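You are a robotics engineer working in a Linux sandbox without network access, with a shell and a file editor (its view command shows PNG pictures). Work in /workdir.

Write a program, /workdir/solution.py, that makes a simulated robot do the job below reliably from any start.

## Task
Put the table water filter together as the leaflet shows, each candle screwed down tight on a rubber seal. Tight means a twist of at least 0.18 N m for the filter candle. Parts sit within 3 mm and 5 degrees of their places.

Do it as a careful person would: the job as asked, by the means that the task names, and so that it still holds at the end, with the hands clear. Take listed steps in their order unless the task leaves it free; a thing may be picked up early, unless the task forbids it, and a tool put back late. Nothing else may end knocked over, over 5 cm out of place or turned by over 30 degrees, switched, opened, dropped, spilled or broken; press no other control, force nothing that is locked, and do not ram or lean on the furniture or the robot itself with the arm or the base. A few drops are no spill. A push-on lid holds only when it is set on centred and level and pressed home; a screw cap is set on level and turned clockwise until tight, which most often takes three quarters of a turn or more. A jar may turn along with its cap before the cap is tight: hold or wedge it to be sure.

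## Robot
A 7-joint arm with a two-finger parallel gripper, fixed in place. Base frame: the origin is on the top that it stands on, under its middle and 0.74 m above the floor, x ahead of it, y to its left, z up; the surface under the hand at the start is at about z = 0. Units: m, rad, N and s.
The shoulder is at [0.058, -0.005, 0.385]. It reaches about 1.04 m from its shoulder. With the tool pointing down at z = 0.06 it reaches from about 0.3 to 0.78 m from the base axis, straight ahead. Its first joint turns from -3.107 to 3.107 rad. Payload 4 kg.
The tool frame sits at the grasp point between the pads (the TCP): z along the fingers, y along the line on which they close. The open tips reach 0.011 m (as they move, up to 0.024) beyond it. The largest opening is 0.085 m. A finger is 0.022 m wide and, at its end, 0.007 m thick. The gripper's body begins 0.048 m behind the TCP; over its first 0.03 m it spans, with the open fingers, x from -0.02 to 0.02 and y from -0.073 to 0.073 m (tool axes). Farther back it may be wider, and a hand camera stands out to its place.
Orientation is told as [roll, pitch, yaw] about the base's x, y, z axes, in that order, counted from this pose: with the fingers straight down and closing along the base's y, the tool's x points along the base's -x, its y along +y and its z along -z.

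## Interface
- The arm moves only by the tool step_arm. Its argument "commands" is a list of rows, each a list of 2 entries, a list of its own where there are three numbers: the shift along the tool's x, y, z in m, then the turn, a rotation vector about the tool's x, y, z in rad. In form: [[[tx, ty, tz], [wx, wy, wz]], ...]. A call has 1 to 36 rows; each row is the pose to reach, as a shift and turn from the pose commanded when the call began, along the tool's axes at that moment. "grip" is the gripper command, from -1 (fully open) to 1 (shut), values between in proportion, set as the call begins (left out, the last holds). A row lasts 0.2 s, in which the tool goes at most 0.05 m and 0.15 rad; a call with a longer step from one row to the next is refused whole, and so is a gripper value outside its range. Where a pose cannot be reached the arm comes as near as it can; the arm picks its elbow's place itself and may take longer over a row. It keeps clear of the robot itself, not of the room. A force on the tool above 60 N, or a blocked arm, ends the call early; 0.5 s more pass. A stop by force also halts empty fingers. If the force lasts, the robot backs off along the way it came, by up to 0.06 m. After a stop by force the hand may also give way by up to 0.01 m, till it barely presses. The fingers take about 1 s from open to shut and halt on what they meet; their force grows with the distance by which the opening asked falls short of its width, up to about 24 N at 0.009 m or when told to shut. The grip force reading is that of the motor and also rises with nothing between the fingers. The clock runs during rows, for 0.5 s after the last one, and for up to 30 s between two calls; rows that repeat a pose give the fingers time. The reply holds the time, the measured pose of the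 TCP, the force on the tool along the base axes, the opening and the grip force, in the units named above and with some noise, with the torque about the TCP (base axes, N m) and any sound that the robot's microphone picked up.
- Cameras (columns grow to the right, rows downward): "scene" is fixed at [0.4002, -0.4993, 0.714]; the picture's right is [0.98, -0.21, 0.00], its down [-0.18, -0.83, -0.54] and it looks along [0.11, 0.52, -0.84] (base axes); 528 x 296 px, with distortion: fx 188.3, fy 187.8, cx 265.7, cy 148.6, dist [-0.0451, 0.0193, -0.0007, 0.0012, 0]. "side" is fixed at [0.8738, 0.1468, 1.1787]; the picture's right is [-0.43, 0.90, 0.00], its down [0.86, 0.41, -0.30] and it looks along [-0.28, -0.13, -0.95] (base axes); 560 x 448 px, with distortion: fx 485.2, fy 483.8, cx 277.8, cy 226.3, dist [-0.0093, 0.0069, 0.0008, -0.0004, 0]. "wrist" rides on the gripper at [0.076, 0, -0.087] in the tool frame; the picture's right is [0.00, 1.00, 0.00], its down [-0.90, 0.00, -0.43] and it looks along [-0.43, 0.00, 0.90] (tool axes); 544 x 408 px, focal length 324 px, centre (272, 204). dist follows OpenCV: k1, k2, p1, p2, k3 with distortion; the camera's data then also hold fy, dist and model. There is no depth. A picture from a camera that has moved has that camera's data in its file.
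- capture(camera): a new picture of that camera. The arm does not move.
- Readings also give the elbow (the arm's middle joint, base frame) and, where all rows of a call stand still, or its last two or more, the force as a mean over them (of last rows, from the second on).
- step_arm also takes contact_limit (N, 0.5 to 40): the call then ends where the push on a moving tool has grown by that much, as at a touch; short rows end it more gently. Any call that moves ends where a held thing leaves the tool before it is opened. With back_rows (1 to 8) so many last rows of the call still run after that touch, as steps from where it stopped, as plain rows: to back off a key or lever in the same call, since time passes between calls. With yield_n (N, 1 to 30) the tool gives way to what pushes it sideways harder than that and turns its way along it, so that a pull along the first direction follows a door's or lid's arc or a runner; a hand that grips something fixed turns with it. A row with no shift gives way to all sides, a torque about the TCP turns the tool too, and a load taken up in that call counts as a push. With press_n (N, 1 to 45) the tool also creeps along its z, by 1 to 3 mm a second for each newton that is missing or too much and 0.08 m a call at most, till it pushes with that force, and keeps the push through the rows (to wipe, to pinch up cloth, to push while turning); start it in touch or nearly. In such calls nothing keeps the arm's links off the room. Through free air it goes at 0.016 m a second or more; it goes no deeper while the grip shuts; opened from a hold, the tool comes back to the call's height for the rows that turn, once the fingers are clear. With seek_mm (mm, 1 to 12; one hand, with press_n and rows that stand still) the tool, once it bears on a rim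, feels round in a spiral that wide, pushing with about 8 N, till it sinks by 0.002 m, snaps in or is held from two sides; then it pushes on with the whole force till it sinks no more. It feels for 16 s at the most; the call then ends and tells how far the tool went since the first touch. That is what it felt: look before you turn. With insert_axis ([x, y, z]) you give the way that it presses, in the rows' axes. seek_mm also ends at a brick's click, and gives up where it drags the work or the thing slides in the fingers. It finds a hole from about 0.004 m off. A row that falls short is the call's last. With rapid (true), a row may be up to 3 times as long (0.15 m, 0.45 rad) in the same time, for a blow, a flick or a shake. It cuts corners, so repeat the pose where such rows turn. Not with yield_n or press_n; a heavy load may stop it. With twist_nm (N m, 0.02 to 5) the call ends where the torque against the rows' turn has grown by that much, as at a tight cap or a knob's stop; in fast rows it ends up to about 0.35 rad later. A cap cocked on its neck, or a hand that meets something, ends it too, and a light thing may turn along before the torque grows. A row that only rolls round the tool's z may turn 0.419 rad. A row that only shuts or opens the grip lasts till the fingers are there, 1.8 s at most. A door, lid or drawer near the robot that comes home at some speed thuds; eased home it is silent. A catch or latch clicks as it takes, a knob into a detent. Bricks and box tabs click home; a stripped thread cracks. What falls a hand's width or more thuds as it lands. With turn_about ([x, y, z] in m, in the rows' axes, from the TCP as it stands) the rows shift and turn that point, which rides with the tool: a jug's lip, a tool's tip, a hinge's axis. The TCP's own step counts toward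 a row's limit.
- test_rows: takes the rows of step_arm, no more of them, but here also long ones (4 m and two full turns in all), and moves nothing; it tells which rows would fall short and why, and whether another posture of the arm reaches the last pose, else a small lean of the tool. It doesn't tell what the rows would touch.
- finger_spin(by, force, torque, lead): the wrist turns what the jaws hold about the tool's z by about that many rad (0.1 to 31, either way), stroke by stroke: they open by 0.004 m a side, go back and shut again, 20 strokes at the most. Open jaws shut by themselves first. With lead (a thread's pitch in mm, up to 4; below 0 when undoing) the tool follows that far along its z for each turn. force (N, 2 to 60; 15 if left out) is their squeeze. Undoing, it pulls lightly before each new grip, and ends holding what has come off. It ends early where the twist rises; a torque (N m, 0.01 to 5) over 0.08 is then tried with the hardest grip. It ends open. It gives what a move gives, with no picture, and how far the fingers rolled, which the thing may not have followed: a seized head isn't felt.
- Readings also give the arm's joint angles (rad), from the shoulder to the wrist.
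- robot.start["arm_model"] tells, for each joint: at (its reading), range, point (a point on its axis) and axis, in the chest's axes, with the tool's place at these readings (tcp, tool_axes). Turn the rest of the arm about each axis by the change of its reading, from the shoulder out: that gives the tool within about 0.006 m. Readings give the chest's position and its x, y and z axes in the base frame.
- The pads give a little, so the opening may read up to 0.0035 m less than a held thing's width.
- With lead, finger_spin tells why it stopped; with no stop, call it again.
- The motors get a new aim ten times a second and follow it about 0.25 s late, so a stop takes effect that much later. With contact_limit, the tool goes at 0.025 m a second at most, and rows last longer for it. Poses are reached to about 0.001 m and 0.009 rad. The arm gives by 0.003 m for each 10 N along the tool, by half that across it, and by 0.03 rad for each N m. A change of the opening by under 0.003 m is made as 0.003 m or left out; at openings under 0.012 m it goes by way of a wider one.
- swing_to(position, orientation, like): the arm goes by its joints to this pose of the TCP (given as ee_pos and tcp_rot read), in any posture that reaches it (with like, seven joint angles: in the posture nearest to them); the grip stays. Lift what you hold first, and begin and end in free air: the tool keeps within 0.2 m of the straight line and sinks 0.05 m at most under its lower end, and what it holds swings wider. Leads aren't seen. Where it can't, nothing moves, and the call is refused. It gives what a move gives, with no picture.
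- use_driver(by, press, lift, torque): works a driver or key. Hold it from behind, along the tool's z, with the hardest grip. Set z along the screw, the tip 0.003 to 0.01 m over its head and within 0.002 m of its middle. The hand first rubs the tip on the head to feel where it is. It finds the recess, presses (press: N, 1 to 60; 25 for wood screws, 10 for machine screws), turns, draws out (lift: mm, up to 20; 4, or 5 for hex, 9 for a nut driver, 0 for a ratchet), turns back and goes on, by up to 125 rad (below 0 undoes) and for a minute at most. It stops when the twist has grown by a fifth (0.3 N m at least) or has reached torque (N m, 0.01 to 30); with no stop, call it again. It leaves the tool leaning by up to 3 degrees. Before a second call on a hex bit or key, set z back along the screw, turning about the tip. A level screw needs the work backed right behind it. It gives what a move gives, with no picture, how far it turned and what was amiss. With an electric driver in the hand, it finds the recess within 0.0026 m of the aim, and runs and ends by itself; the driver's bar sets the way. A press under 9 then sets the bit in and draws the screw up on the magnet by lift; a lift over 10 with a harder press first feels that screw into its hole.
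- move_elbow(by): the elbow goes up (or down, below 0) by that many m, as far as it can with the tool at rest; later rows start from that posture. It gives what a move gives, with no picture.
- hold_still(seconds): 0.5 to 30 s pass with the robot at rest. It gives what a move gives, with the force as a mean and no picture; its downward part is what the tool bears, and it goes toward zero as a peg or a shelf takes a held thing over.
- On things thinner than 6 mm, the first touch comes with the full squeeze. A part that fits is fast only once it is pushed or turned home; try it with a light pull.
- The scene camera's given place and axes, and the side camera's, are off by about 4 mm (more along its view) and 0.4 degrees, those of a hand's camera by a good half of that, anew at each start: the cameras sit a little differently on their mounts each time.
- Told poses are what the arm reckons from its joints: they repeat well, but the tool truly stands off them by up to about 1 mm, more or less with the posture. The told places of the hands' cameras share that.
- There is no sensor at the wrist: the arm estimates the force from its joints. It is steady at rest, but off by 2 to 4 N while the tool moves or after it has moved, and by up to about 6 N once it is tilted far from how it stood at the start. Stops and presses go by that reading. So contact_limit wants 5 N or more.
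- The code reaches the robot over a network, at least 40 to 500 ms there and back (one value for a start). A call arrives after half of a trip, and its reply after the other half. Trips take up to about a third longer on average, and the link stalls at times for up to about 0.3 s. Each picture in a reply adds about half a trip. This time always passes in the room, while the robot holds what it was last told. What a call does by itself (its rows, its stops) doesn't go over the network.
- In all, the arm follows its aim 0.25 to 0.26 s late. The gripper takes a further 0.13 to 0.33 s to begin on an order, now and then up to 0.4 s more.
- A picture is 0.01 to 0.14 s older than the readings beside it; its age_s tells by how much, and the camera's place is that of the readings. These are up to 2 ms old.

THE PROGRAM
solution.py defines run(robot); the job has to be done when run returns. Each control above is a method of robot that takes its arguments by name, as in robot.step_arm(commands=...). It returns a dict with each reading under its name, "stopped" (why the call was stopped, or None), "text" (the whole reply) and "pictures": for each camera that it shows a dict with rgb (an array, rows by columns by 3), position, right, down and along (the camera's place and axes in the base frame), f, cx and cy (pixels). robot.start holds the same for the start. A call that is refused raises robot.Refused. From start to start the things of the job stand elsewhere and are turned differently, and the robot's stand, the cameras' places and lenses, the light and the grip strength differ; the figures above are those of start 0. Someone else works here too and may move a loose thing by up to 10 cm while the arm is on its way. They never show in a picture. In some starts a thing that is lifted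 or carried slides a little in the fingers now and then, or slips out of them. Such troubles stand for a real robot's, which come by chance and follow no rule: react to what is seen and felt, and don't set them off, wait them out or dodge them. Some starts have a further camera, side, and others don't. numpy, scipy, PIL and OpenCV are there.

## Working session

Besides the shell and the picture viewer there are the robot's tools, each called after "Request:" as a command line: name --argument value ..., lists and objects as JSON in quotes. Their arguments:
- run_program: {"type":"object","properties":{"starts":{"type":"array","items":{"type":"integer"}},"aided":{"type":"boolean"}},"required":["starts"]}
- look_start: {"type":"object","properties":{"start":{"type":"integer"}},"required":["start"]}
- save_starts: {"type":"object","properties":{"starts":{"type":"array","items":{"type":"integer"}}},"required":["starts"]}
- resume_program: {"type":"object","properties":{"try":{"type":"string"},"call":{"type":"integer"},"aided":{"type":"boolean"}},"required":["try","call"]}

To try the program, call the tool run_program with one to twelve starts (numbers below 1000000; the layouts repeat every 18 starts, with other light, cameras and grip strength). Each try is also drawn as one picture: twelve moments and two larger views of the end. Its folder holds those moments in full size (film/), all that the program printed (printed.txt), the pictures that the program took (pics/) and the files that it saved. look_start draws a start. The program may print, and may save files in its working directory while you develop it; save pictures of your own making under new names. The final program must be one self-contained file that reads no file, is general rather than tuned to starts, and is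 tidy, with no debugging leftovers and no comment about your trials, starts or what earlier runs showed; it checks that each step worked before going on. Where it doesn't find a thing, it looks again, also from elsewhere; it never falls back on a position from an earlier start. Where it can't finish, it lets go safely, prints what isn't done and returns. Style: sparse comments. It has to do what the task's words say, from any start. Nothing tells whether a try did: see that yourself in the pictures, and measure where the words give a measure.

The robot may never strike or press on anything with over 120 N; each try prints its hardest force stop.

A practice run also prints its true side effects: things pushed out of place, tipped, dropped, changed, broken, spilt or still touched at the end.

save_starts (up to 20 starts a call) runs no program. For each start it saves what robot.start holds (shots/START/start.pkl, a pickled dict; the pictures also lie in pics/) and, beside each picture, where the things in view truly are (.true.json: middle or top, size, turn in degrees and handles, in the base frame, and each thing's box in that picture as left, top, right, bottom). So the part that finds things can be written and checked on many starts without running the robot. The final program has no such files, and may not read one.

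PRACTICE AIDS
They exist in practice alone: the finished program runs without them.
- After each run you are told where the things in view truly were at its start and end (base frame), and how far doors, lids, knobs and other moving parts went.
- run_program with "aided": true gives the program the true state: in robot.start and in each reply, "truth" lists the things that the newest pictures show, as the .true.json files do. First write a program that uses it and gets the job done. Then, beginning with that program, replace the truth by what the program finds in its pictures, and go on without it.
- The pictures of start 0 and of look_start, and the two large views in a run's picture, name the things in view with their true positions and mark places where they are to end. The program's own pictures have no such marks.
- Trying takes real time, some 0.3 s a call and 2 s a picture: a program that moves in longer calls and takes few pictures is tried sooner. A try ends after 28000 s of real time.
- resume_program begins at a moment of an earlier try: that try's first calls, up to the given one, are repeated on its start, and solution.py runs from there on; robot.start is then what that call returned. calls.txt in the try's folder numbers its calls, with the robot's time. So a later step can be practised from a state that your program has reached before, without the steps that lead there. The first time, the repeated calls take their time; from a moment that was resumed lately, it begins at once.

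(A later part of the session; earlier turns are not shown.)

View /tmp/a.png

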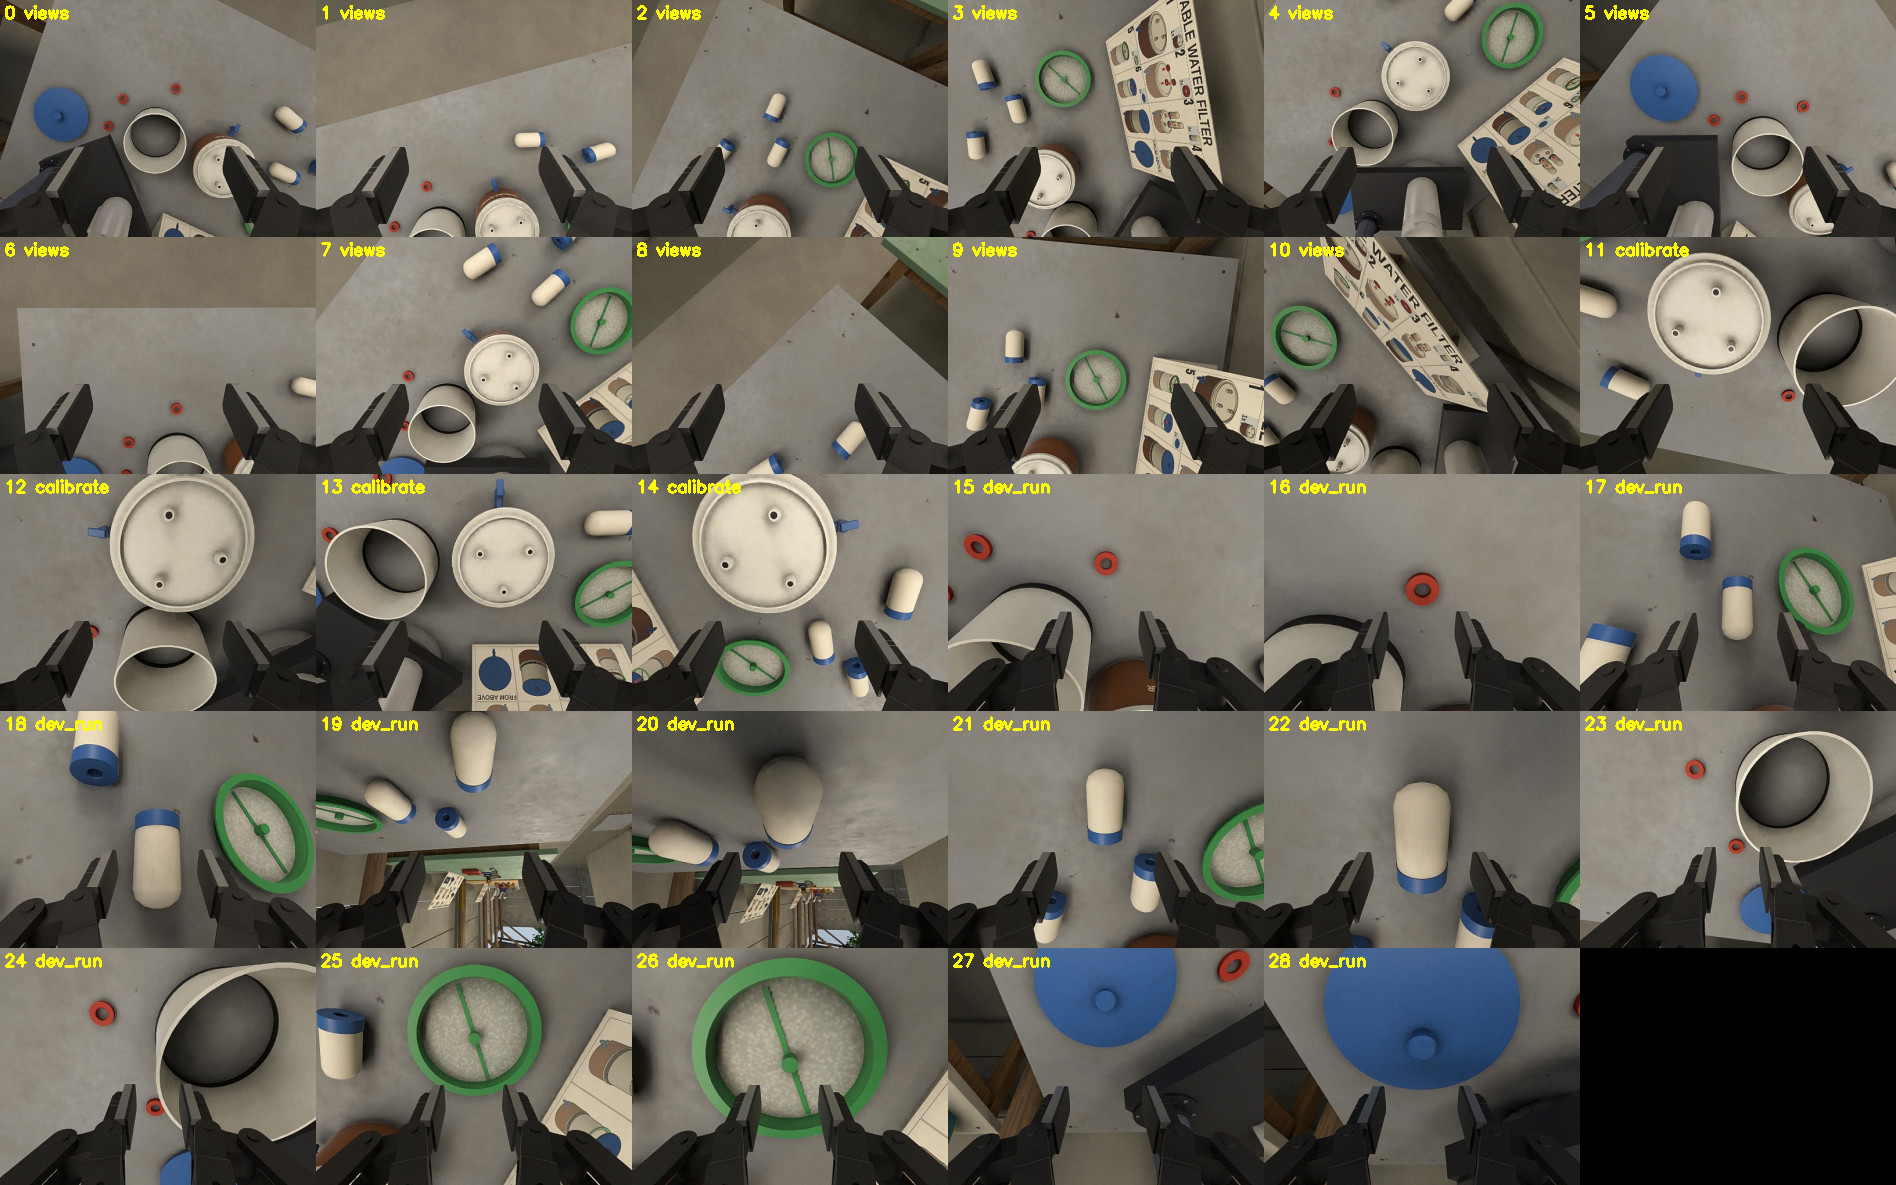

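```bash
cd /workdir && ls && ls runs | tail -20 && wc -l src/* dev/* && cat src/a_base.py
```

```text
dev
pics
runs
shots
solution.py
src
start0
002_start0
003_start0
004_start0
005_start0
006_start0
007_start0
008_start0
009_start0
010_start0
011_start0
012_start0
013_start0
014_start19
014_start27
014_start29
  284 src/a_base.py
  164 src/c_plan.py
  454 src/d_job.py
   31 dev/aid.py
    7 dev/build.py
   11 dev/data.py
    7 dev/ed.py
   73 dev/k0.py
   17 dev/lay.py
   40 dev/log.py
   29 dev/meas.py
   43 dev/meas2.py
   33 dev/ov.py
    9 dev/sheet.py
   14 dev/tour.py
   46 dev/x0.py
   31 dev/x1.py
   17 dev/x2.py
   31 dev/x3.py
   15 dev/x4.py
   14 dev/x5.py
   14 dev/x6.py
   16 dev/x7.py
    5 dev/xh.py
   20 dev/xh2.py
    5 dev/xh3.py
 1430 total
"""Puts the table water filter together: seals, candles, drum, strainer, lid."""
from dataclasses import dataclass, field
from functools import lru_cache

import cv2
import numpy as np
from scipy.ndimage import map_coordinates
from scipy.optimize import least_squares
from scipy.spatial import Delaunay
from scipy.spatial.transform import Rotation

UP = np.array([0.0, 0.0, 1.0])
DOWN = np.diag([-1.0, 1.0, -1.0])
CAMERA = np.array([0.076, 0.0, -0.087])
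CAMERA_PITCH = 0.444
WRIST = 0.309
WIDEST = 0.085
HOVER = 0.14

# A thing's frame lies in the middle of its foot, z along its axis; the crock's x points to its tap.
RADIUS = {'seal': 0.016, 'candle': 0.023, 'crock': 0.089, 'drum': 0.085, 'strainer': 0.087, 'lid': 0.087}
HEIGHT = {'seal': 0.008, 'candle': 0.089, 'crock': 0.120, 'drum': 0.122, 'strainer': 0.021, 'lid': 0.034}
COUNT = {'crock': 1, 'drum': 1, 'strainer': 1, 'lid': 1, 'candle': 3, 'seal': 3}
SEAT = {'seal': 0.100, 'candle': 0.108, 'drum': 0.100, 'strainer': 0.204, 'lid': 0.218}
DECK = 0.100
DRUM_WALL = 0.0815
STUDS = np.array([[0.0463 * np.cos(a), 0.0463 * np.sin(a), 0.120] for a in np.radians([180, 60, -60])])
PITCH = 0.0018


class Setback(Exception):
    """A step went wrong and may be tried again."""


# ---------------------------------------------------------------- geometry

def turn(vector):
    return Rotation.from_rotvec(vector).as_matrix()


def rotvec(R):
    return Rotation.from_matrix(R).as_rotvec()


def about(axis, angle):
    return turn(np.multiply.outer(angle, np.eye(3)['xyz'.index(axis)]))


def length(v):
    return np.linalg.norm(v, axis=-1)


def unit(v):
    return v / np.maximum(length(v), 1e-9)[..., None]


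def wrap(angle):
    return (angle + np.pi) % (2 * np.pi) - np.pi


def heading(v):
    return np.arctan2(v[..., 1], v[..., 0])


def circle(radius, z, n=48):
    a = np.arange(n) * 2 * np.pi / n
    return np.c_[radius * np.cos(a), radius * np.sin(a), np.full(n, z)]


def corners(xs, ys, zs):
    return np.array([[x, y, z] for x in xs for y in ys for z in zs])


def combinations(*lists):
    return [a.ravel() for a in np.meshgrid(*lists, indexing='ij')]


def lying(yaw):
    """Frame of a lying candle whose dome points along yaw; its x is down."""
    return about('z', yaw) @ about('y', np.pi / 2)


@dataclass(eq=False)
class Thing:
    kind: str
    p: np.ndarray
    R: np.ndarray = field(default_factory=lambda: np.eye(3))

    @property
    def middle(self):
        return self.p + self.R[:, 2] * HEIGHT.get(self.kind, 0) / 2

    @property
    def upright(self):
        return self.R[2, 2] > 0.9

    @property
    def floor(self):
        return self.p[2] - (0 if self.upright else RADIUS[self.kind])

    def place(self, points):
        return np.asarray(points) @ self.R.T + self.p

    def carried_by(self, p, R):
        return Thing(self.kind, p + R @ self.p, R @ self.R)

    def seen_from(self, p, R):
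        return Thing(self.kind, R.T @ (self.p - p), R.T @ self.R)

    def blocks(self):
        foot, yaw = self.p[2], heading(self.R[:, 0])
        if self.kind == 'leaflet':
            wedge = [(0.0, 0.097, 0.07), (0.02, 0.077, 0.135), (0.04, 0.057, 0.2), (0.05, 0.032, 0.268)]
            wall = block(self.place([0, 0.42, 0]), 0, 2.0, (0.9, 0.2), yaw)
            return [block(self.place([0, y, 0]), 0.005, top, (0.212, half), yaw) for y, half, top in wedge] + [wall]
        if self.kind == 'crock':
            tap = block(self.place([0.11, 0, 0]), 0.006, 0.06, (0.018, 0.008), yaw)
            return [block(self.p, RADIUS['crock'], 0.107), tap] + [block(s, 0.007, s[2]) for s in self.place(STUDS)]
        if self.kind == 'lid':
            return [block(self.p, RADIUS['lid'], foot + 0.015), block(self.p, 0.013, foot + HEIGHT['lid'])]
        if self.kind == 'candle' and not self.upright:
            return [block(self.middle, 0.006, foot + RADIUS['candle'], (0.039, 0.017), heading(self.R[:, 2]))]
        return [block(self.p, RADIUS[self.kind], foot + HEIGHT[self.kind])]

    def balls(self):
        if self.kind == 'seal':
            points, radius = [[0, 0, 0.004]], 0.016
        elif self.kind == 'candle':
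            points, radius = [[0, 0, z] for z in (0.018, 0.045, 0.068)], 0.026
        else:
            levels = np.arange(0.011, HEIGHT[self.kind], 0.05)
            points, radius = np.vstack([circle(r, z, 16) for z in levels for r in (0.04, 0.075)]), 0.012
        return np.c_[self.place(points), np.full(len(points), radius)]


def block(centre, rounding, top, half=(0, 0), yaw=0, bottom=-1):
    """An obstacle: an upright prism on a rounded rectangle."""
    return [centre[0], centre[1], rounding, top, *half, yaw, bottom]


STAND = [block((0, 0), 0.14, 0.09), block((0.02, 0.049), 0.002, 0.108, (0.105, 0.17), bottom=0.075),
         block((0.06, 0), 0.055, 0.44), block((-0.05, 0.176), 0.032, 1.2, bottom=0.075)]


def distance(points, blocks):
    x, y, rounding, top, half_x, half_y, yaw, bottom = np.asarray(blocks, float).T
    dx, dy, z = points[..., :1] - x, points[..., 1:2] - y, points[..., 2:]
    c, s = np.cos(yaw), np.sin(yaw)

    def outside(a, b):
        return np.hypot(np.maximum(a, 0), np.maximum(b, 0)) + np.minimum(np.maximum(a, b), 0)

    side = outside(np.abs(c * dx + s * dy) - half_x, np.abs(c * dy - s * dx) - half_y) - rounding
    return outside(side, np.maximum(z - top, bottom - z)).min(-1)


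def tip_reach(opening):
    return np.sqrt(0.0567 ** 2 - (opening / 2 - 0.0055) ** 2) - 0.032


def hand_balls(opening):
    half, tip = opening / 2, tip_reach(opening)
    balls = [[0, 0, -0.09, 0.042], [0, 0, -0.125, 0.045], [0.08, 0, -0.1, 0.022], [-0.04, 0, -0.1, 0.024]]
    balls += [[0, 0, z, 0.048] for z in (-0.17, -0.21, -0.26, -0.31)]
    for s in (-1, 1):
        balls += [[0.007 * k, s * (half + 0.0035), tip - z, 0.005] for k in (-1, 1) for z in (0.004, 0.016)]
        balls += [[0, s * (half + 0.004), tip - 0.03, 0.013], [0, s * (half + 0.011), tip - 0.047, 0.017],
                  [0, s * (0.036 + half / 2), -0.055, 0.02], [0, s * 0.035, -0.08, 0.022],
                  [0.075, s * 0.03, -0.137, 0.031]]
    return np.array(balls)


class Kinematics:
    def __init__(self, start):
        model = start['arm_model']
        axes, origin = np.array(start['chest axes']), np.array(start['chest position'])
        self.zero, self.range = np.array(model['at']), np.array(model['range'])
        self.point = np.array(model['point']) @ axes + origin
        self.axis = unit(np.array(model['axis']) @ axes)
        self.tcp = np.array(model['tcp']) @ axes + origin
        self.tool = turn(rotvec((np.array(model['tool_axes']) @ axes).T))
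        self.shoulder = np.r_[self.point[0, :2], self.point[1, 2]]

    def forward(self, q):
        """Tool poses and the joints' points and axes for rows of joint angles."""
        R, t = np.tile(np.eye(3), (len(q), 1, 1)), np.zeros((len(q), 3))
        points, axes = np.empty((2, len(q), 7, 3))
        for j in range(7):
            points[:, j], axes[:, j] = R @ self.point[j] + t, R @ self.axis[j]
            R = R @ turn(np.outer(q[:, j] - self.zero[j], self.axis[j]))
            t = points[:, j] - R @ self.point[j]
        return R @ self.tcp + t, R @ self.tool, points, axes

    def solve(self, p, R):
        """Elbow-up postures for rows of poses, and how far each is from a limit (below 0: out of reach)."""
        q = np.tile([0, 0.7, 0, 1.4, 0, 1.0, 0], (len(p), 1))
        q[:, 0] = heading(p - WRIST * R[:, :, 2] - self.shoulder)
        rest = self.forward(q)[1].transpose(0, 2, 1) @ R
        q[:, 6] = np.arctan2(rest[:, 0, 1] - rest[:, 1, 0], rest[:, 0, 0] + rest[:, 1, 1])
        free = np.array([1, 1, 0, 1, 1, 1, 1])[:, None]
        for _ in range(14):
            p_now, R_now, points, axes = self.forward(q)
            error = np.c_[p - p_now, 0.3 * rotvec(R @ R_now.transpose(0, 2, 1))]
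            J = np.concatenate([np.cross(axes, p_now[:, None] - points), 0.3 * axes], 2) * free
            dq = (J @ np.linalg.solve(J.transpose(0, 2, 1) @ J + 1e-5 * np.eye(6), error[..., None]))[..., 0]
            q += dq / np.maximum(1, 2 * np.abs(dq).max(1))[:, None]
            q[:, 3] = np.maximum(q[:, 3], 0.05)
        q = wrap(q)
        slack = np.minimum(q - self.range[:, 0], self.range[:, 1] - q)
        slack = np.c_[slack, q[:, 1] + 0.35, q[:, 3] - 0.2, 1.9 - np.abs(q[:, 4]), q[:, 5]].min(1)
        return q, np.where(length(error) < 1e-3, slack - 0.08, -1.0)

    def clearance(self, q, balls, blocks):
        p, R, points, _ = self.forward(q)
        shoulder, elbow, wrist = points[:, 1], points[:, 3], points[:, 5]
        links = [elbow + (wrist - elbow) * k for k in (0, 0.25, 0.5, 0.75)]
        links += [shoulder + (elbow - shoulder) * k for k in (0.5, 0.75)]
        arm = (distance(np.stack(links, 1), blocks) - 0.058).min(1)
        centres = p[:, None] + balls[:, :3] @ R.transpose(0, 2, 1)
        hand = (distance(centres, blocks) - balls[:, 3]).min(1)
        bulky = balls[:, 3] > 0.0165
        table = (centres[:, bulky, 2] - balls[bulky, 3]).min(1) + 0.01
        return np.minimum(np.minimum(arm, hand), table)


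class Arm:
    def __init__(self, robot):
        self.robot = robot
        self.model = Kinematics(robot.start)
        self.read(robot.start)
        self.opening = self.width

    def read(self, reply):
        self.p = np.array(reply['ee_pos'])
        self.R = Rotation.from_euler('xyz', reply['tcp_rot']).as_matrix() @ DOWN
        self.q = np.array(reply['joint angles'])
        self.width = reply['width']
        self.push, self.twist = reply['wrist_force'][2], reply['torque'][2]
        self.stopped = reply.get('stopped') or ''

    def step(self, rows, opening=None, **options):
        if opening is not None:
            self.opening = opening
            options['grip'] = float(np.clip(1 - 2 * opening / WIDEST, -1, 1))
        self.read(self.robot.step_arm(commands=np.asarray(rows, float).tolist(), **options))
        return not self.stopped

    def follow(self, p, R, rest=0, **options):
        rows = np.stack([(p - self.p) @ self.R, rotvec(self.R.T @ R)], 1)
        return self.step(np.concatenate([rows] + [rows[-1:]] * rest), **options)

    def line(self, p, R=None, stride=0.04, **options):
        swing = np.zeros(3) if R is None else rotvec(self.R.T @ R)
        n = min(int(max(length(p - self.p) / stride, length(swing) / 0.12)) + 1, 32)
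        share = np.arange(1, n + 1)[:, None] / n
        return self.follow(self.p + share * (p - self.p), self.R @ turn(share * swing), **options)

    def touch(self, p, R=None, force=8):
        """Goes slowly towards p; tells whether it met something."""
        return not self.line(p, R, stride=0.004, contact_limit=force)

    def grip(self, opening):
        self.step(np.zeros((1, 2, 3)), opening)

    def swing(self, q, pose=None, splits=2):
        """Goes by the joints, which keeps the elbow where it was planned to be."""
        p, R = pose or [a[0] for a in self.model.forward(q[None])[:2]]
        angles = Rotation.from_matrix(R @ DOWN).as_euler('xyz')
        try:
            self.read(self.robot.swing_to(position=p.tolist(), orientation=angles.tolist(), like=q.tolist()))
        except self.robot.Refused:
            if not splits:
                raise
            return self.swing((self.q + q) / 2, None, splits - 1) and self.swing(q, pose, splits - 1)
        return not self.stopped

    def roll(self, angle, stride, sink=0.0, **options):
        """Rolls the tool about its z, clockwise seen from behind; returns how far it came."""
        n = int(np.ceil(abs(angle) / stride))
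        before = self.q[6], self.R
        rows = np.arange(1, n + 1)[:, None, None] / n * np.array([[0, 0, sink], [0, 0, angle]])
        self.step(rows, **options)
        rough = before[0] - self.q[6]
        return rough + wrap(heading((before[1].T @ self.R)[:, 0]) - rough)
```

```bash
cd /workdir && cat src/c_plan.py src/d_job.py
```

```text
# ---------------------------------------------------------------- planning

YAWS = np.radians(np.arange(-180, 180, 15))
FLIP = np.radians(45)

# Opening before the grip, opening asked for, width when held, height of the finger tips over the foot.
GRIP = {'seal': (0.046, 0.0275, 0.030, 0.0023), 'candle': (0.066, 0.0, 0.0455, 0.053),
        'drum': (0.030, 0.0, 0.003, 0.092), 'strainer': (0.040, 0.0, 0.016, 0.0066),
        'lid': (0.050, 0.0, 0.025, 0.018)}


@dataclass
class Grasp:
    """A tool pose in the frame of a thing, the way up from it, and what follows: mount, stand or lay."""
    thing: Thing
    p: np.ndarray
    R: np.ndarray
    away: np.ndarray
    opening: float
    then: str
    cost: float

    def pose(self):
        return self.thing.place(self.p), self.thing.R @ self.R


def way_up(R, kind):
    """From a grip to the pose over it: between the fingers, and for a small thing partly along the tool."""
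    way = unit(UP - R[:, 2, 1:2] * R[:, :, 1])
    if kind in ('seal', 'candle'):
        way = way - R[:, :, 2]
    return way * HOVER / way[:, 2:]


def upright_grips(thing, azimuth):
    kind = thing.kind
    _, _, width, low = GRIP[kind]
    steepest = {'seal': 45, 'candle': 45, 'drum': 20, 'strainer': 45, 'lid': 50}[kind]
    leans = np.radians([a for a in (0, 10, -10, 20, -20, 30, -30, 38, -38, 45, 50) if abs(a) <= steepest])
    yaw, lean, side = combinations(azimuth + YAWS, leans, [-DRUM_WALL, DRUM_WALL] if kind == 'drum' else [0.0])
    R = about('z', yaw) @ DOWN @ about('y', lean)
    tip, corner = tip_reach(width) * R[:, :, 2], -0.011 * np.sign(lean)[:, None] * R[:, :, 0]
    p = thing.p + side[:, None] * R[:, :, 1] - tip - np.abs(lean)[:, None] * corner
    if kind == 'candle':
        low = low - 0.02 * np.abs(lean)
    p[:, 2] = thing.p[2] + low - tip[:, 2] - corner[:, 2]
    direct = np.abs(lean) < (0.01 if kind == 'candle' else 0.36)
    return p, R, np.full(len(p), GRIP[kind][0]), np.where(direct, 'mount', 'stand'), 3 * np.abs(lean) + 2.0 * ~direct


def lying_grips(thing, pitches=(45, 38, 52, 25, 12, 0, -12, -25, -35, -45), rolls=(0, 12, -12, 20, -20, 28, -28), sides=(0, 1)):
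    """Grips across a lying candle. One that points well towards its foot can stand it up."""
    pitch, roll, side = combinations(np.radians(pitches), np.radians(rolls), np.pi * np.array(sides))
    frame = about('z', heading(-thing.R[:, 2]) + np.pi) @ DOWN @ about('x', roll)
    R = frame @ about('y', pitch) @ about('z', side)
    opening = np.where(np.abs(roll) > 0.3, 0.055, GRIP['candle'][0])
    depth = tip_reach(0.046) * np.cos(pitch) + 0.011 * np.abs(np.sin(pitch))
    lift = np.maximum(0.002, depth - (0.0205 - (opening / 2 + 0.004) * np.abs(np.sin(roll))) / np.cos(roll))
    p = thing.middle - lift[:, None] * frame[:, :, 2]
    stands = pitch > 0.6
    cost = np.where(stands, 2 + 3 * np.abs(pitch - FLIP), 5 + np.abs(pitch)) + 3 * np.abs(roll)
    return p, R, opening, np.where(stands, 'stand', 'lay'), np.where(depth - lift > 0.006, cost, np.inf)


def centred(held):
    """A thing in the tool's frame as the closing fingers leave it."""
    if held.kind == 'drum':
        return Thing('drum', np.r_[held.p[0], np.sign(held.p[1]) * DRUM_WALL, held.p[2]], held.R)
    axis = unit(held.R[:, 2] * [1, 0, 1])
    p = held.middle * [1, 0, 1] - axis * HEIGHT[held.kind] / 2
    x = UP if held.kind == 'candle' and abs(axis[2]) < 0.95 else held.R[:, 0]
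    x = unit(x - (x @ axis) * axis)
    return Thing(held.kind, p, np.c_[x, np.cross(axis, x), axis])


class Planner:
    def __init__(self, arm):
        self.arm, self.model = arm, arm.model

    def rate(self, p, R, away, balls, blocks):
        """Cost of coming to each pose from over it: infinite where the arm would hit or fall short."""
        cost = np.zeros(len(p))
        for share in (0.0, 1.0, 0.2, 0.5):
            left = np.flatnonzero(np.isfinite(cost))
            if not len(left):
                break
            q, slack = self.model.solve(p[left] + share * away[left], R[left])
            clear = self.model.clearance(q, balls, blocks)
            worry = 1.5 * np.maximum(0, 1 - clear / 0.02) ** 2 + np.maximum(0, 1 - slack / 0.25) ** 2
            if share == 1.0:
                worry += 0.1 * np.abs(q - self.arm.q).max(1) + 0.1 * q[:, 6] ** 2
            cost[left] += np.where((slack > 0) & (clear > 0.002), worry, np.inf)
        return cost

    def grasp(self, thing, blocks, grips=None):
        azimuth = heading(thing.p - self.model.shoulder)
        p, R, opening, then, cost = grips or (upright_grips(thing, azimuth) if thing.upright else lying_grips(thing))
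        away = way_up(R, thing.kind)
        for wide in np.unique(opening):
            these = opening == wide
            cost[these] += self.rate(p[these], R[these], away[these], hand_balls(wide), blocks)
        i = np.argmin(cost)
        return Grasp(thing, (p[i] - thing.p) @ thing.R, thing.R.T @ R[i], away[i], opening[i], then[i], cost[i])

    def putting(self, held, places, frames, blocks, away=None):
        """Costs of putting the held thing into each of the given poses."""
        R = frames @ held.R.T
        p = places - R @ held.p
        away = way_up(R, held.kind) if away is None else np.tile(away, (len(p), 1))
        return self.rate(p, R, away, hand_balls(GRIP[held.kind][0]), blocks)

    def spot(self, held, table, blocks, goal, upright):
        """A free place on the table where the held thing can be put down and gripped better."""
        x, y = combinations(np.arange(0.0, 0.8, 0.04), np.arange(-0.6, 0.6, 0.04))
        spots = np.c_[x, y, np.zeros(len(x))]
        room = distance(spots, blocks) - (RADIUS[held.kind] if upright else 0.05)
        usable = (table.find_simplex(spots[:, :2]) >= 0) & (room > 0.015)
        usable &= np.abs(length(spots[:, :2] - self.model.shoulder[:2]) - 0.5) < 0.19
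        spots, room = spots[usable], room[usable]
        worry = length(spots - goal) + length(spots[:, :2] - self.arm.p[:2]) + 20 * np.maximum(0, 0.07 - room)
        for batch in np.array_split(np.argsort(worry), len(spots) // 20 + 1):
            i, yaw = combinations(batch, YAWS)
            frames = about('z', yaw) if upright else lying(yaw)
            places = spots[i] + (0 if upright else RADIUS['candle'] * UP - HEIGHT['candle'] / 2 * frames[:, :, 2])
            cost = worry[i] + self.putting(held, places, frames, blocks)
            for k in np.argsort(cost)[:np.isfinite(cost).sum()][:80]:
                thing = Thing(held.kind, places[k], frames[k])
                after = self.grasp(thing, blocks, None if upright else lying_grips(thing, [45], [0], [0]))
                if after.cost < 3.5 and after.then == ('mount' if upright else 'stand'):
                    return thing
        raise Setback(f'no free place to put the {held.kind} down')

    def route(self, p, R, balls, blocks):
        """Postures to pass through on a clear way to a pose, as low as may be."""
        model = self.model
        goal, slack = model.solve(p[None], R[None])
        if slack[0] < -0.07:
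            raise Setback('a pose is out of reach')
        ends = np.array([self.arm.q, goal[0]])
        blocks = blocks + [block((0, 0), 2, 0.1)]
        wanted = min(0.03, model.clearance(ends, balls, blocks).min() - 0.004)
        tips, frames = model.forward(ends)[:2]
        options = [[]]
        for level in (0.24, 0.31, 0.38, 0.45):
            raised = np.c_[tips[:, :2], np.maximum(tips[:, 2], level)]
            wrist = raised - WRIST * frames[:, :, 2] - model.shoulder
            raised += wrist * (np.clip(length(wrist), 0.3, 0.69) / length(wrist) - 1)[:, None]
            vias, slack = model.solve(raised, frames)
            first, last = ([q] if ok else [] for q, ok in zip(vias, (tips[:, 2] < level - 0.02) & (slack > -0.07)))
            options += [first, last, first + last]
        middle = np.r_[np.clip(ends[:, 0].mean(), -0.6, 0.6), 0.25, 0, 1.55, 0, 1.34, ends[:, 6].mean()]
        best = -np.inf, None
        for vias in options + [first + [middle] + last]:
            stops = [ends[0], *vias, ends[1]]
            path = np.vstack([np.linspace(a, b, 50) for a, b in zip(stops, stops[1:])])
            clear = model.clearance(path, balls, blocks).min()
            if clear >= wanted:
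                return stops[1:]
            best = max(best, (clear, stops[1:]), key=lambda option: option[0])
        if best[0] < 0.004:
            raise Setback('no clear way for the arm')
        return best[1]


# ---------------------------------------------------------------- the job

# Places of the hand's camera over the table: x, y, z, heading and tilt in degrees.
OVERVIEW = [(0.30, 0.30, 0.60, 70, -10), (0.62, 0.25, 0.62, 30, 0), (0.68, -0.18, 0.62, -20, 0),
            (0.36, -0.28, 0.62, -60, -6), (0.42, 0.0, 0.60, 0, -15)]
CLOSER = [(0.17, 0.40, 0.50, 90, -18), (0.45, 0.45, 0.52, 45, -5), (0.55, 0.08, 0.52, 0, -15),
          (0.85, 0.0, 0.52, 0, 10), (0.58, -0.36, 0.55, -40, -5), (0.20, -0.38, 0.52, -85, -15)]
# Looks at the studs that tell how the camera sits: wrist angle, height, shift along the tool's x and y.
CALIBRATION = [(2.1, 0.245, -0.02, 0.03), (0.7, 0.33, 0.02, -0.05), (-0.7, 0.245, -0.02, -0.03), (-2.1, 0.28, 0.0, 0.04)]
# Height of a part's foot where it can first touch on the way down, and where it has to get to.
LANDING = {'seal': (0.120, 0.1165), 'candle': (0.120, 0.1165), 'drum': (0.107, 0.1025),
           'strainer': (0.222, 0.2065), 'lid': (0.225, 0.2205)}
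STROKE = 6.0
ATTEMPTS = 6


class Job:
    def __init__(self, robot):
        self.arm = Arm(robot)
        self.eye = Eye(self.arm)
        self.planner = Planner(self.arm)
        self.crock = self.leaflet = self.held = self.table = None
        self.loose, self.fitted = [], []

    # -------- what is where

    def blocks(self, *skip):
        things = self.loose + [self.leaflet]
        if self.crock and self.crock not in skip:
            things += [self.crock] + [t.carried_by(self.crock.p, self.crock.R) for t in self.fitted]
        return STAND + [b for t in things if t and t not in skip for b in t.blocks()]

    def lying_about(self, kind):
        return [t for t in self.loose if t.kind == kind]

    def due(self, kind):
        return COUNT[kind] - sum(t.kind == kind for t in self.fitted + [self.held] if t)

    def note(self, view, kind, floors=(0.0,)):
        """Brings the list of loose things of a kind up to date with a picture."""
        taken = [t.carried_by(self.crock.p, self.crock.R) for t in self.fitted if t.kind == kind]
        found = [t for floor in floors for t in view.find(kind, floor)
                 if all(length(t.middle - other.middle) > 0.012 for other in taken)]
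        unseen = [t for t in self.lying_about(kind) if all(length(t.middle - f.middle) > 0.03 for f in found)
                  and not (view.shows(t, self.blocks(t)) and min(abs(t.floor - f) for f in floors) < 0.01)]
        self.loose = [t for t in self.loose if t.kind != kind] + (found + unseen)[:self.due(kind)]
        return found

    def note_all(self, view, but=None):
        view.ignore(self.leaflet)
        for kind in SEAT:
            if kind != but and self.due(kind):
                self.note(view, kind)

    def note_crock(self, view):
        """Finds the crock, by the uppermost part on it; tells whether that is in the picture."""
        top = self.fitted[-1].kind if self.fitted else None
        if top in ('drum', 'strainer', 'lid'):
            found = [Thing('crock', t.p * [1, 1, 0], self.crock.R) for t in view.find(top, SEAT[top])]
        else:
            capped = sum(t.kind == 'candle' for t in self.fitted)
            found = view.find_crock(self.crock, capped)
        if found:
            self.crock = found[0]
        return bool(found)

    def views(self, viewpoints):
        for x, y, z, pan, tilt in viewpoints:
            R = about('z', np.radians(pan + 180)) @ DOWN @ about('y', np.radians(tilt) + CAMERA_PITCH)
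            try:
                self.travel(np.array([x, y, z]) - R @ CAMERA, R, None if self.held else WIDEST)
            except Setback:
                continue
            yield self.eye.look(self.held)

    def survey(self):
        arm = self.arm
        arm.line(np.r_[arm.p[:2], max(arm.p[2], 0.44)], opening=WIDEST)
        views = list(self.views(OVERVIEW if arm.q[0] > 0 else OVERVIEW[-2::-1] + OVERVIEW[-1:]))
        self.leaflet = find_leaflet(views)
        for view in views:
            self.note_all(view)
            self.note_crock(view)
        for view in self.views(CLOSER if not self.complete() else []):
            views.append(view)
            self.leaflet = self.leaflet or find_leaflet(views)
            self.note_all(view)
            self.note_crock(view)
            if self.complete():
                break
        if not self.crock:
            raise Setback('the crock is not to be seen')
        self.table = Delaunay([t.middle[:2] for t in self.loose + [self.crock]] + [[0.05, 0.1], [0.05, -0.1]])

    def complete(self):
        return self.crock and self.leaflet and all(len(self.lying_about(k)) == self.due(k) for k in SEAT)

    def search(self, kind):
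        """Looks for a missing part: on and beside the crock, then all over the table."""
        self.over_crock()
        floors = (0.0, DECK) if kind in ('seal', 'candle') else (0.0, SEAT[kind])
        self.note(self.eye.look(), kind, floors)
        near = sorted(OVERVIEW + CLOSER, key=lambda v: length(self.arm.p[:2] - v[:2]))
        for view in self.views([] if self.lying_about(kind) else near):
            self.note_all(view)
            if self.lying_about(kind):
                break
        if not self.lying_about(kind):
            raise Setback(f'no {kind} is to be seen')

    def looking_down(self, target, wrist, height, x=0.0, y=0.0):
        R = about('z', heading(target - self.arm.model.shoulder) + np.pi + wrist) @ DOWN
        return np.r_[target[:2], height] + R @ [x, y, 0], R

    def over_crock(self):
        """Looks at the crock from above, and for the crock where it has gone."""
        height = 0.2 + max([0.12] + [t.p[2] + HEIGHT[t.kind] for t in self.fitted])
        for _ in range(2):
            self.travel(*self.looking_down(self.crock.p, 0.0, height), opening=None if self.held else WIDEST)
            if self.note_crock(self.eye.look(self.held)):
                return
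            if not any(self.note_crock(view) for view in self.views(OVERVIEW[::-1] + CLOSER)):
                break
        raise Setback('the crock is not to be seen')

    def calibrate(self):
        views = []
        for look in CALIBRATION if self.arm.q[6] > 0 else CALIBRATION[::-1]:
            self.travel(*self.looking_down(self.crock.p, *look), opening=WIDEST)
            views.append(self.eye.look())
            if not self.note_crock(views[-1]):
                self.over_crock()
                raise Setback('the crock has moved')
        self.crock = self.eye.calibrate(views, self.crock)

    # -------- moving

    def balls(self):
        balls = hand_balls(self.arm.width)
        return np.vstack([balls, self.held.balls()]) if self.held else balls

    def moved(self, done):
        if self.held and ('left the tool' in self.arm.stopped or abs(self.arm.width - GRIP[self.held.kind][2]) > 0.012):
            self.check_hold()
        if not done:
            raise Setback(self.arm.stopped)

    def travel(self, p, R, opening=None):
        if opening and abs(opening - self.arm.opening) > 0.002:
            self.arm.grip(opening)
        *vias, goal = self.planner.route(p, R, self.balls(), self.blocks())
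        for q in vias:
            self.moved(self.arm.swing(q))
        self.moved(self.arm.swing(goal, (p, R)))

    def rise(self, way=HOVER * UP):
        """Goes up from a thing; the first stretch is straight up."""
        goal = self.arm.p + way
        shares = np.array([0.06, 0.14, 0.3, 0.53, 0.77, 1.0])[:, None]
        points = self.arm.p + shares * way * np.where(shares < 0.1, UP, 1)
        done = self.arm.follow(points, np.tile(self.arm.R, (len(points), 1, 1)))
        self.moved(done or not self.held and self.arm.line(goal))

    def get_clear(self):
        lowest = (self.arm.p + self.balls()[:, :3] @ self.arm.R.T)[:, 2].min()
        over_crock = self.crock and length((self.arm.p - self.crock.p)[:2]) < 0.16
        missing = (0.27 if over_crock else HOVER) - lowest
        if missing > 0.01:
            self.arm.line(self.arm.p + way_up(self.arm.R[None], 'seal')[0] * missing / HOVER)

    # -------- picking up and putting down

    def check_hold(self):
        """Sees how the thing lies in the hand by now; returns the picture."""
        kind = self.held.kind
        view = self.eye.look(self.held)
        gripped = abs(self.arm.width - GRIP[kind][2]) < (0.002 if kind in ('seal', 'drum') else 0.005)
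        held = view.in_hand(self.held) if gripped else None
        if held is None:
            if gripped:
                raise Setback(f'the {kind} lies oddly in the hand')
            self.held = None
            self.arm.grip(GRIP[kind][0])
            self.get_clear()
            self.note_all(self.eye.look())
            raise Setback(f'the {kind} is not in the hand')
        self.held = held
        return view

    def best_grasp(self, kind):
        if not self.lying_about(kind):
            self.search(kind)
        return min((self.planner.grasp(t, self.blocks(t, self.crock if t.floor else None)) for t in self.lying_about(kind)),
                   key=lambda g: g.cost)

    def follow_thing(self, grasp, view):
        """Moves a grasp along with its thing; tells whether that is still about where it was."""
        old = grasp.thing
        found = [t for t in self.note(view, old.kind, (old.floor,)) if t in self.loose and t.upright == old.upright]
        if not found:
            self.loose = [t for t in self.loose if t is not old]
            return False
        new = min(found, key=lambda t: length(t.middle - old.middle))
        p, R = grasp.pose()
        grasp.thing = new
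        if new.upright:
            grasp.p, grasp.R = (p - old.p) @ new.R, new.R.T @ R
        return length(new.middle - old.middle) < 0.008 and new.R[:, 2] @ old.R[:, 2] > 0.985

    def pick(self, grasp):
        """Takes a thing up; tells whether it was still there."""
        arm, kind = self.arm, grasp.thing.kind
        p, R = grasp.pose()
        self.travel(p + grasp.away, R, grasp.opening)
        view = self.eye.look()
        self.note_all(view, but=kind)
        if not self.follow_thing(grasp, view):
            return False
        p, R = grasp.pose()
        near = (0.055 if kind == 'candle' and not grasp.thing.upright else 0.04) / HOVER
        self.moved(arm.line(p + near * grasp.away, R))
        if not self.follow_thing(grasp, self.eye.look()):
            self.moved(arm.line(p + grasp.away))
            self.note(self.eye.look(), kind, (grasp.thing.floor,))
            return False
        p, R = grasp.pose()
        if arm.touch(p, R) and length(arm.p - p) > 0.003:
            self.rise(grasp.away)
            raise Setback(f'the fingers met something by the {kind}')
        arm.grip(GRIP[kind][1])
        self.loose.remove(grasp.thing)
        self.held = centred(grasp.thing.seen_from(arm.p, arm.R))
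        if abs(arm.width - GRIP[kind][2]) > 0.004:
            self.held = None
            arm.grip(grasp.opening)
            self.rise(grasp.away)
            self.note(self.eye.look(), kind, (grasp.thing.floor,))
            raise Setback(f'the {kind} was not gripped')
        self.rise(grasp.away)
        self.check_hold()
        return True

    def tool_for(self, place):
        """The tool pose that brings the held thing to a place, with as little roll as may be."""
        R = place.R @ self.held.R.T
        return place.p - R @ self.held.p, R

    def let_go(self, way):
        self.arm.grip(GRIP[self.held.kind][0])
        self.held = None
        self.rise(way)

    def set_down(self, upright=True, keep_clear=()):
        arm, kind = self.arm, self.held.kind
        place = self.planner.spot(self.held, self.table, self.blocks() + list(keep_clear), self.crock.p, upright)
        p, R = self.tool_for(place)
        away = way_up(R[None], kind)[0]
        self.travel(p + away, R)
        try:
            self.check_hold()
        except Setback:
            if not self.held:
                raise
        p, R = self.tool_for(place)
        self.moved(arm.line(p + away * 0.02 / HOVER, R))
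        arm.touch(p - 0.005 * UP, force=6)
        self.let_go(away)
        self.loose.append(place)
        self.note(self.eye.look(), kind)

    def make_room(self, thing):
        """Moves the part aside that keeps the hand from a thing."""
        for other in sorted(self.loose, key=lambda t: length(t.middle - thing.middle)):
            if other is not thing and np.isfinite(self.planner.grasp(thing, self.blocks(thing, other)).cost):
                grasp = self.planner.grasp(other, self.blocks(other))
                if np.isfinite(grasp.cost):
                    if self.pick(grasp):
                        self.set_down(grasp.then != 'lay', other.blocks() + [block(thing.middle, 0.12, 0.05)])
                    return
        raise Setback(f'the hand cannot get at the {thing.kind}')

    def fetch(self, kind):
        """Gets a part into the hand, upright and in a grip that it can be fitted with."""
        for _ in range(10):
            grasp = self.best_grasp(kind)
            if not np.isfinite(grasp.cost):
                self.make_room(grasp.thing)
            elif self.pick(grasp):
                if grasp.then == 'mount':
                    return
                self.set_down(grasp.then == 'stand')
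        raise Setback(f'the {kind} could not be taken up')

    # -------- fitting

    def seat(self, kind, height):
        """Where the next part of a kind belongs."""
        index = sum(t.kind == kind for t in self.fitted)
        return np.r_[self.crock.place(STUDS[index] if COUNT[kind] > 1 else np.zeros(3))[:2], height]

    def land(self):
        """Brings the held part over its seat and lowers it till it sits there."""
        arm, kind = self.arm, self.held.kind
        first, home = LANDING[kind]
        frames = self.crock.R @ about('z', np.array([-np.pi / 2, np.pi / 2]) if kind == 'strainer' else YAWS)
        places = np.tile(self.seat(kind, first), (len(frames), 1))
        cost = self.planner.putting(self.held, places, frames, self.blocks(self.crock), HOVER * UP)
        if not np.isfinite(cost.min()):
            raise Setback(f'the {kind} cannot be brought to its seat in this grip')
        frame = frames[np.argmin(cost)]

        def over(gap):
            return self.tool_for(Thing(kind, self.seat(kind, first + gap), frame))

        self.travel(*over(0.11 if kind in ('candle', 'drum') else 0.07))
        for gap in (0.03, 0.008):
            view = self.check_hold()
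            before = self.crock
            if COUNT[kind] > 1 and gap > 0.01 and not self.note_crock(view):
                self.over_crock()
                raise Setback('the crock has moved')
            if length(self.crock.p - before.p) > 0.005:
                self.moved(arm.line(*over(arm.p[2] - over(0)[0][2])))
            self.moved(arm.line(*over(gap)))
        p, R = over(0)
        arm.touch(p + (home - first - 0.006) * UP, force=8 if kind == 'candle' else 6)
        foot = first + arm.p[2] - p[2]
        if foot > home:
            self.rise()
            raise Setback(f'the {kind} stopped {1000 * (foot - home):.0f} mm short of its seat')

    def confirm(self, kind, tolerance=0.003):
        """Checks in a picture that the part sits in its place, and counts it as fitted."""
        seat = self.seat(kind, SEAT[kind])
        found = [t for t in self.eye.look().find(kind, SEAT[kind]) if length(t.p - seat) < tolerance]
        if not found:
            raise Setback(f'the {kind} does not sit in its place')
        self.fitted.append(Thing(kind, seat).seen_from(self.crock.p, self.crock.R))
        if COUNT[kind] == 1:
            self.crock = Thing('crock', (self.crock.p + found[0].p * [1, 1, 0]) / 2, self.crock.R)

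    def fit_seal(self):
        arm = self.arm
        self.land()
        self.let_go(0.07 * UP)
        R = about('z', heading(arm.R[:, 1]) - np.pi / 2) @ DOWN
        view = self.eye.look()
        self.note_crock(view)
        seat = self.seat('seal', 0.108)
        if not any(length((t.p - seat)[:2]) < 0.006 for t in view.find('seal', 0.11)):
            raise Setback('the seal has come off its stud')
        bottom = seat + tip_reach(0.018) * UP
        arm.line(bottom + 0.05 * UP, R, opening=0.018, rest=4)
        arm.line(bottom + 0.02 * UP, R)
        arm.touch(bottom - 0.009 * UP, force=30)
        short = arm.p[2] - bottom[2]
        arm.line(bottom + 0.03 * UP) or arm.line(bottom + 0.03 * UP)
        arm.line(bottom + 0.1 * UP, opening=0.06, rest=2)
        if short > 0.0015:
            raise Setback('the seal is not pushed home')
        self.confirm('seal')

    def screw_down(self):
        """Turns the candle on its stud, stroke by stroke, till it is tight; returns the angle."""
        arm, turned, room = self.arm, 0.0, STROKE / 2 + self.arm.q[6]
        for _ in range(30):
            if room < 0.2:
                arm.grip(0.058)
                room -= arm.roll(-STROKE / 2, 0.15)
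                room -= arm.roll(room - STROKE, 0.15)
                arm.grip(0.0)
            brisk = turned < 17.6
            angle = min(room, min(17.8 - turned, STROKE / 2) if brisk else 1.7)
            rolled = arm.roll(angle, 0.15 if brisk else 0.05, PITCH * angle / (2 * np.pi), twist_nm=0.28 if brisk else 0.2)
            turned, room = turned + rolled, room - rolled
            if arm.stopped and self.tighten():
                return turned
            if turned > 28:
                break
        return None

    def tighten(self):
        """Goes on in small steps; one reading of the twist is too noisy to go by."""
        felt = [0.0] * 3
        while len(felt) < 7 or len(felt) < 13 and np.mean(felt[-2:]) > 0.12:
            self.arm.step([[[0, 0, 0], [0, 0, 0.035]]] * 2)
            felt.append(self.arm.twist)
            if np.mean(felt[-2:]) > 0.35 or np.mean(felt[-4:]) > 0.24:
                return True
        return False

    def fit_candle(self):
        self.land()
        turned = self.screw_down()
        print('turned', turned)
        if turned is None:
            self.rise()
            raise Setback('the candle does not take the thread')
        self.let_go(HOVER * UP)
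        self.confirm('candle')

    def fit_on_top(self):
        kind = self.held.kind
        self.land()
        self.let_go(HOVER * UP)
        self.confirm(kind)

    def fit(self, kind):
        if not self.held:
            self.fetch(kind)
        {'seal': self.fit_seal, 'candle': self.fit_candle}.get(kind, self.fit_on_top)()

    def insist(self, step, *args):
        for attempt in range(ATTEMPTS):
            try:
                if self.held and attempt % 2 == 0:
                    self.set_down(self.held.carried_by(self.arm.p, self.arm.R).upright)
                    self.over_crock()
                return step(*args)
            except (Setback, self.arm.robot.Refused) as setback:
                print(f'Setback: {setback}')
                self.get_clear()
        raise Setback('too many setbacks')

    def assemble(self):
        self.insist(self.survey)
        self.insist(self.calibrate)
        for kind in SEAT:
            for _ in range(COUNT[kind]):
                self.insist(self.fit, kind)

    def withdraw(self):
        if self.held:
            try:
                self.set_down(self.held.carried_by(self.arm.p, self.arm.R).upright)
            except (Setback, self.arm.robot.Refused):
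                self.arm.touch(self.arm.p * [1, 1, 0], force=6)
                self.held = None
                self.arm.grip(WIDEST)
        self.get_clear()


def run(robot):
    job = Job(robot)
    try:
        job.assemble()
        print('The filter is put together.')
    except Setback as setback:
        left = [f'{kind} ({COUNT[kind] - sum(t.kind == kind for t in job.fitted)})' for kind in SEAT
                if sum(t.kind == kind for t in job.fitted) < COUNT[kind]]
        print(f'Stopped: {setback}. Not fitted: {", ".join(left)}.')
    job.withdraw()
```

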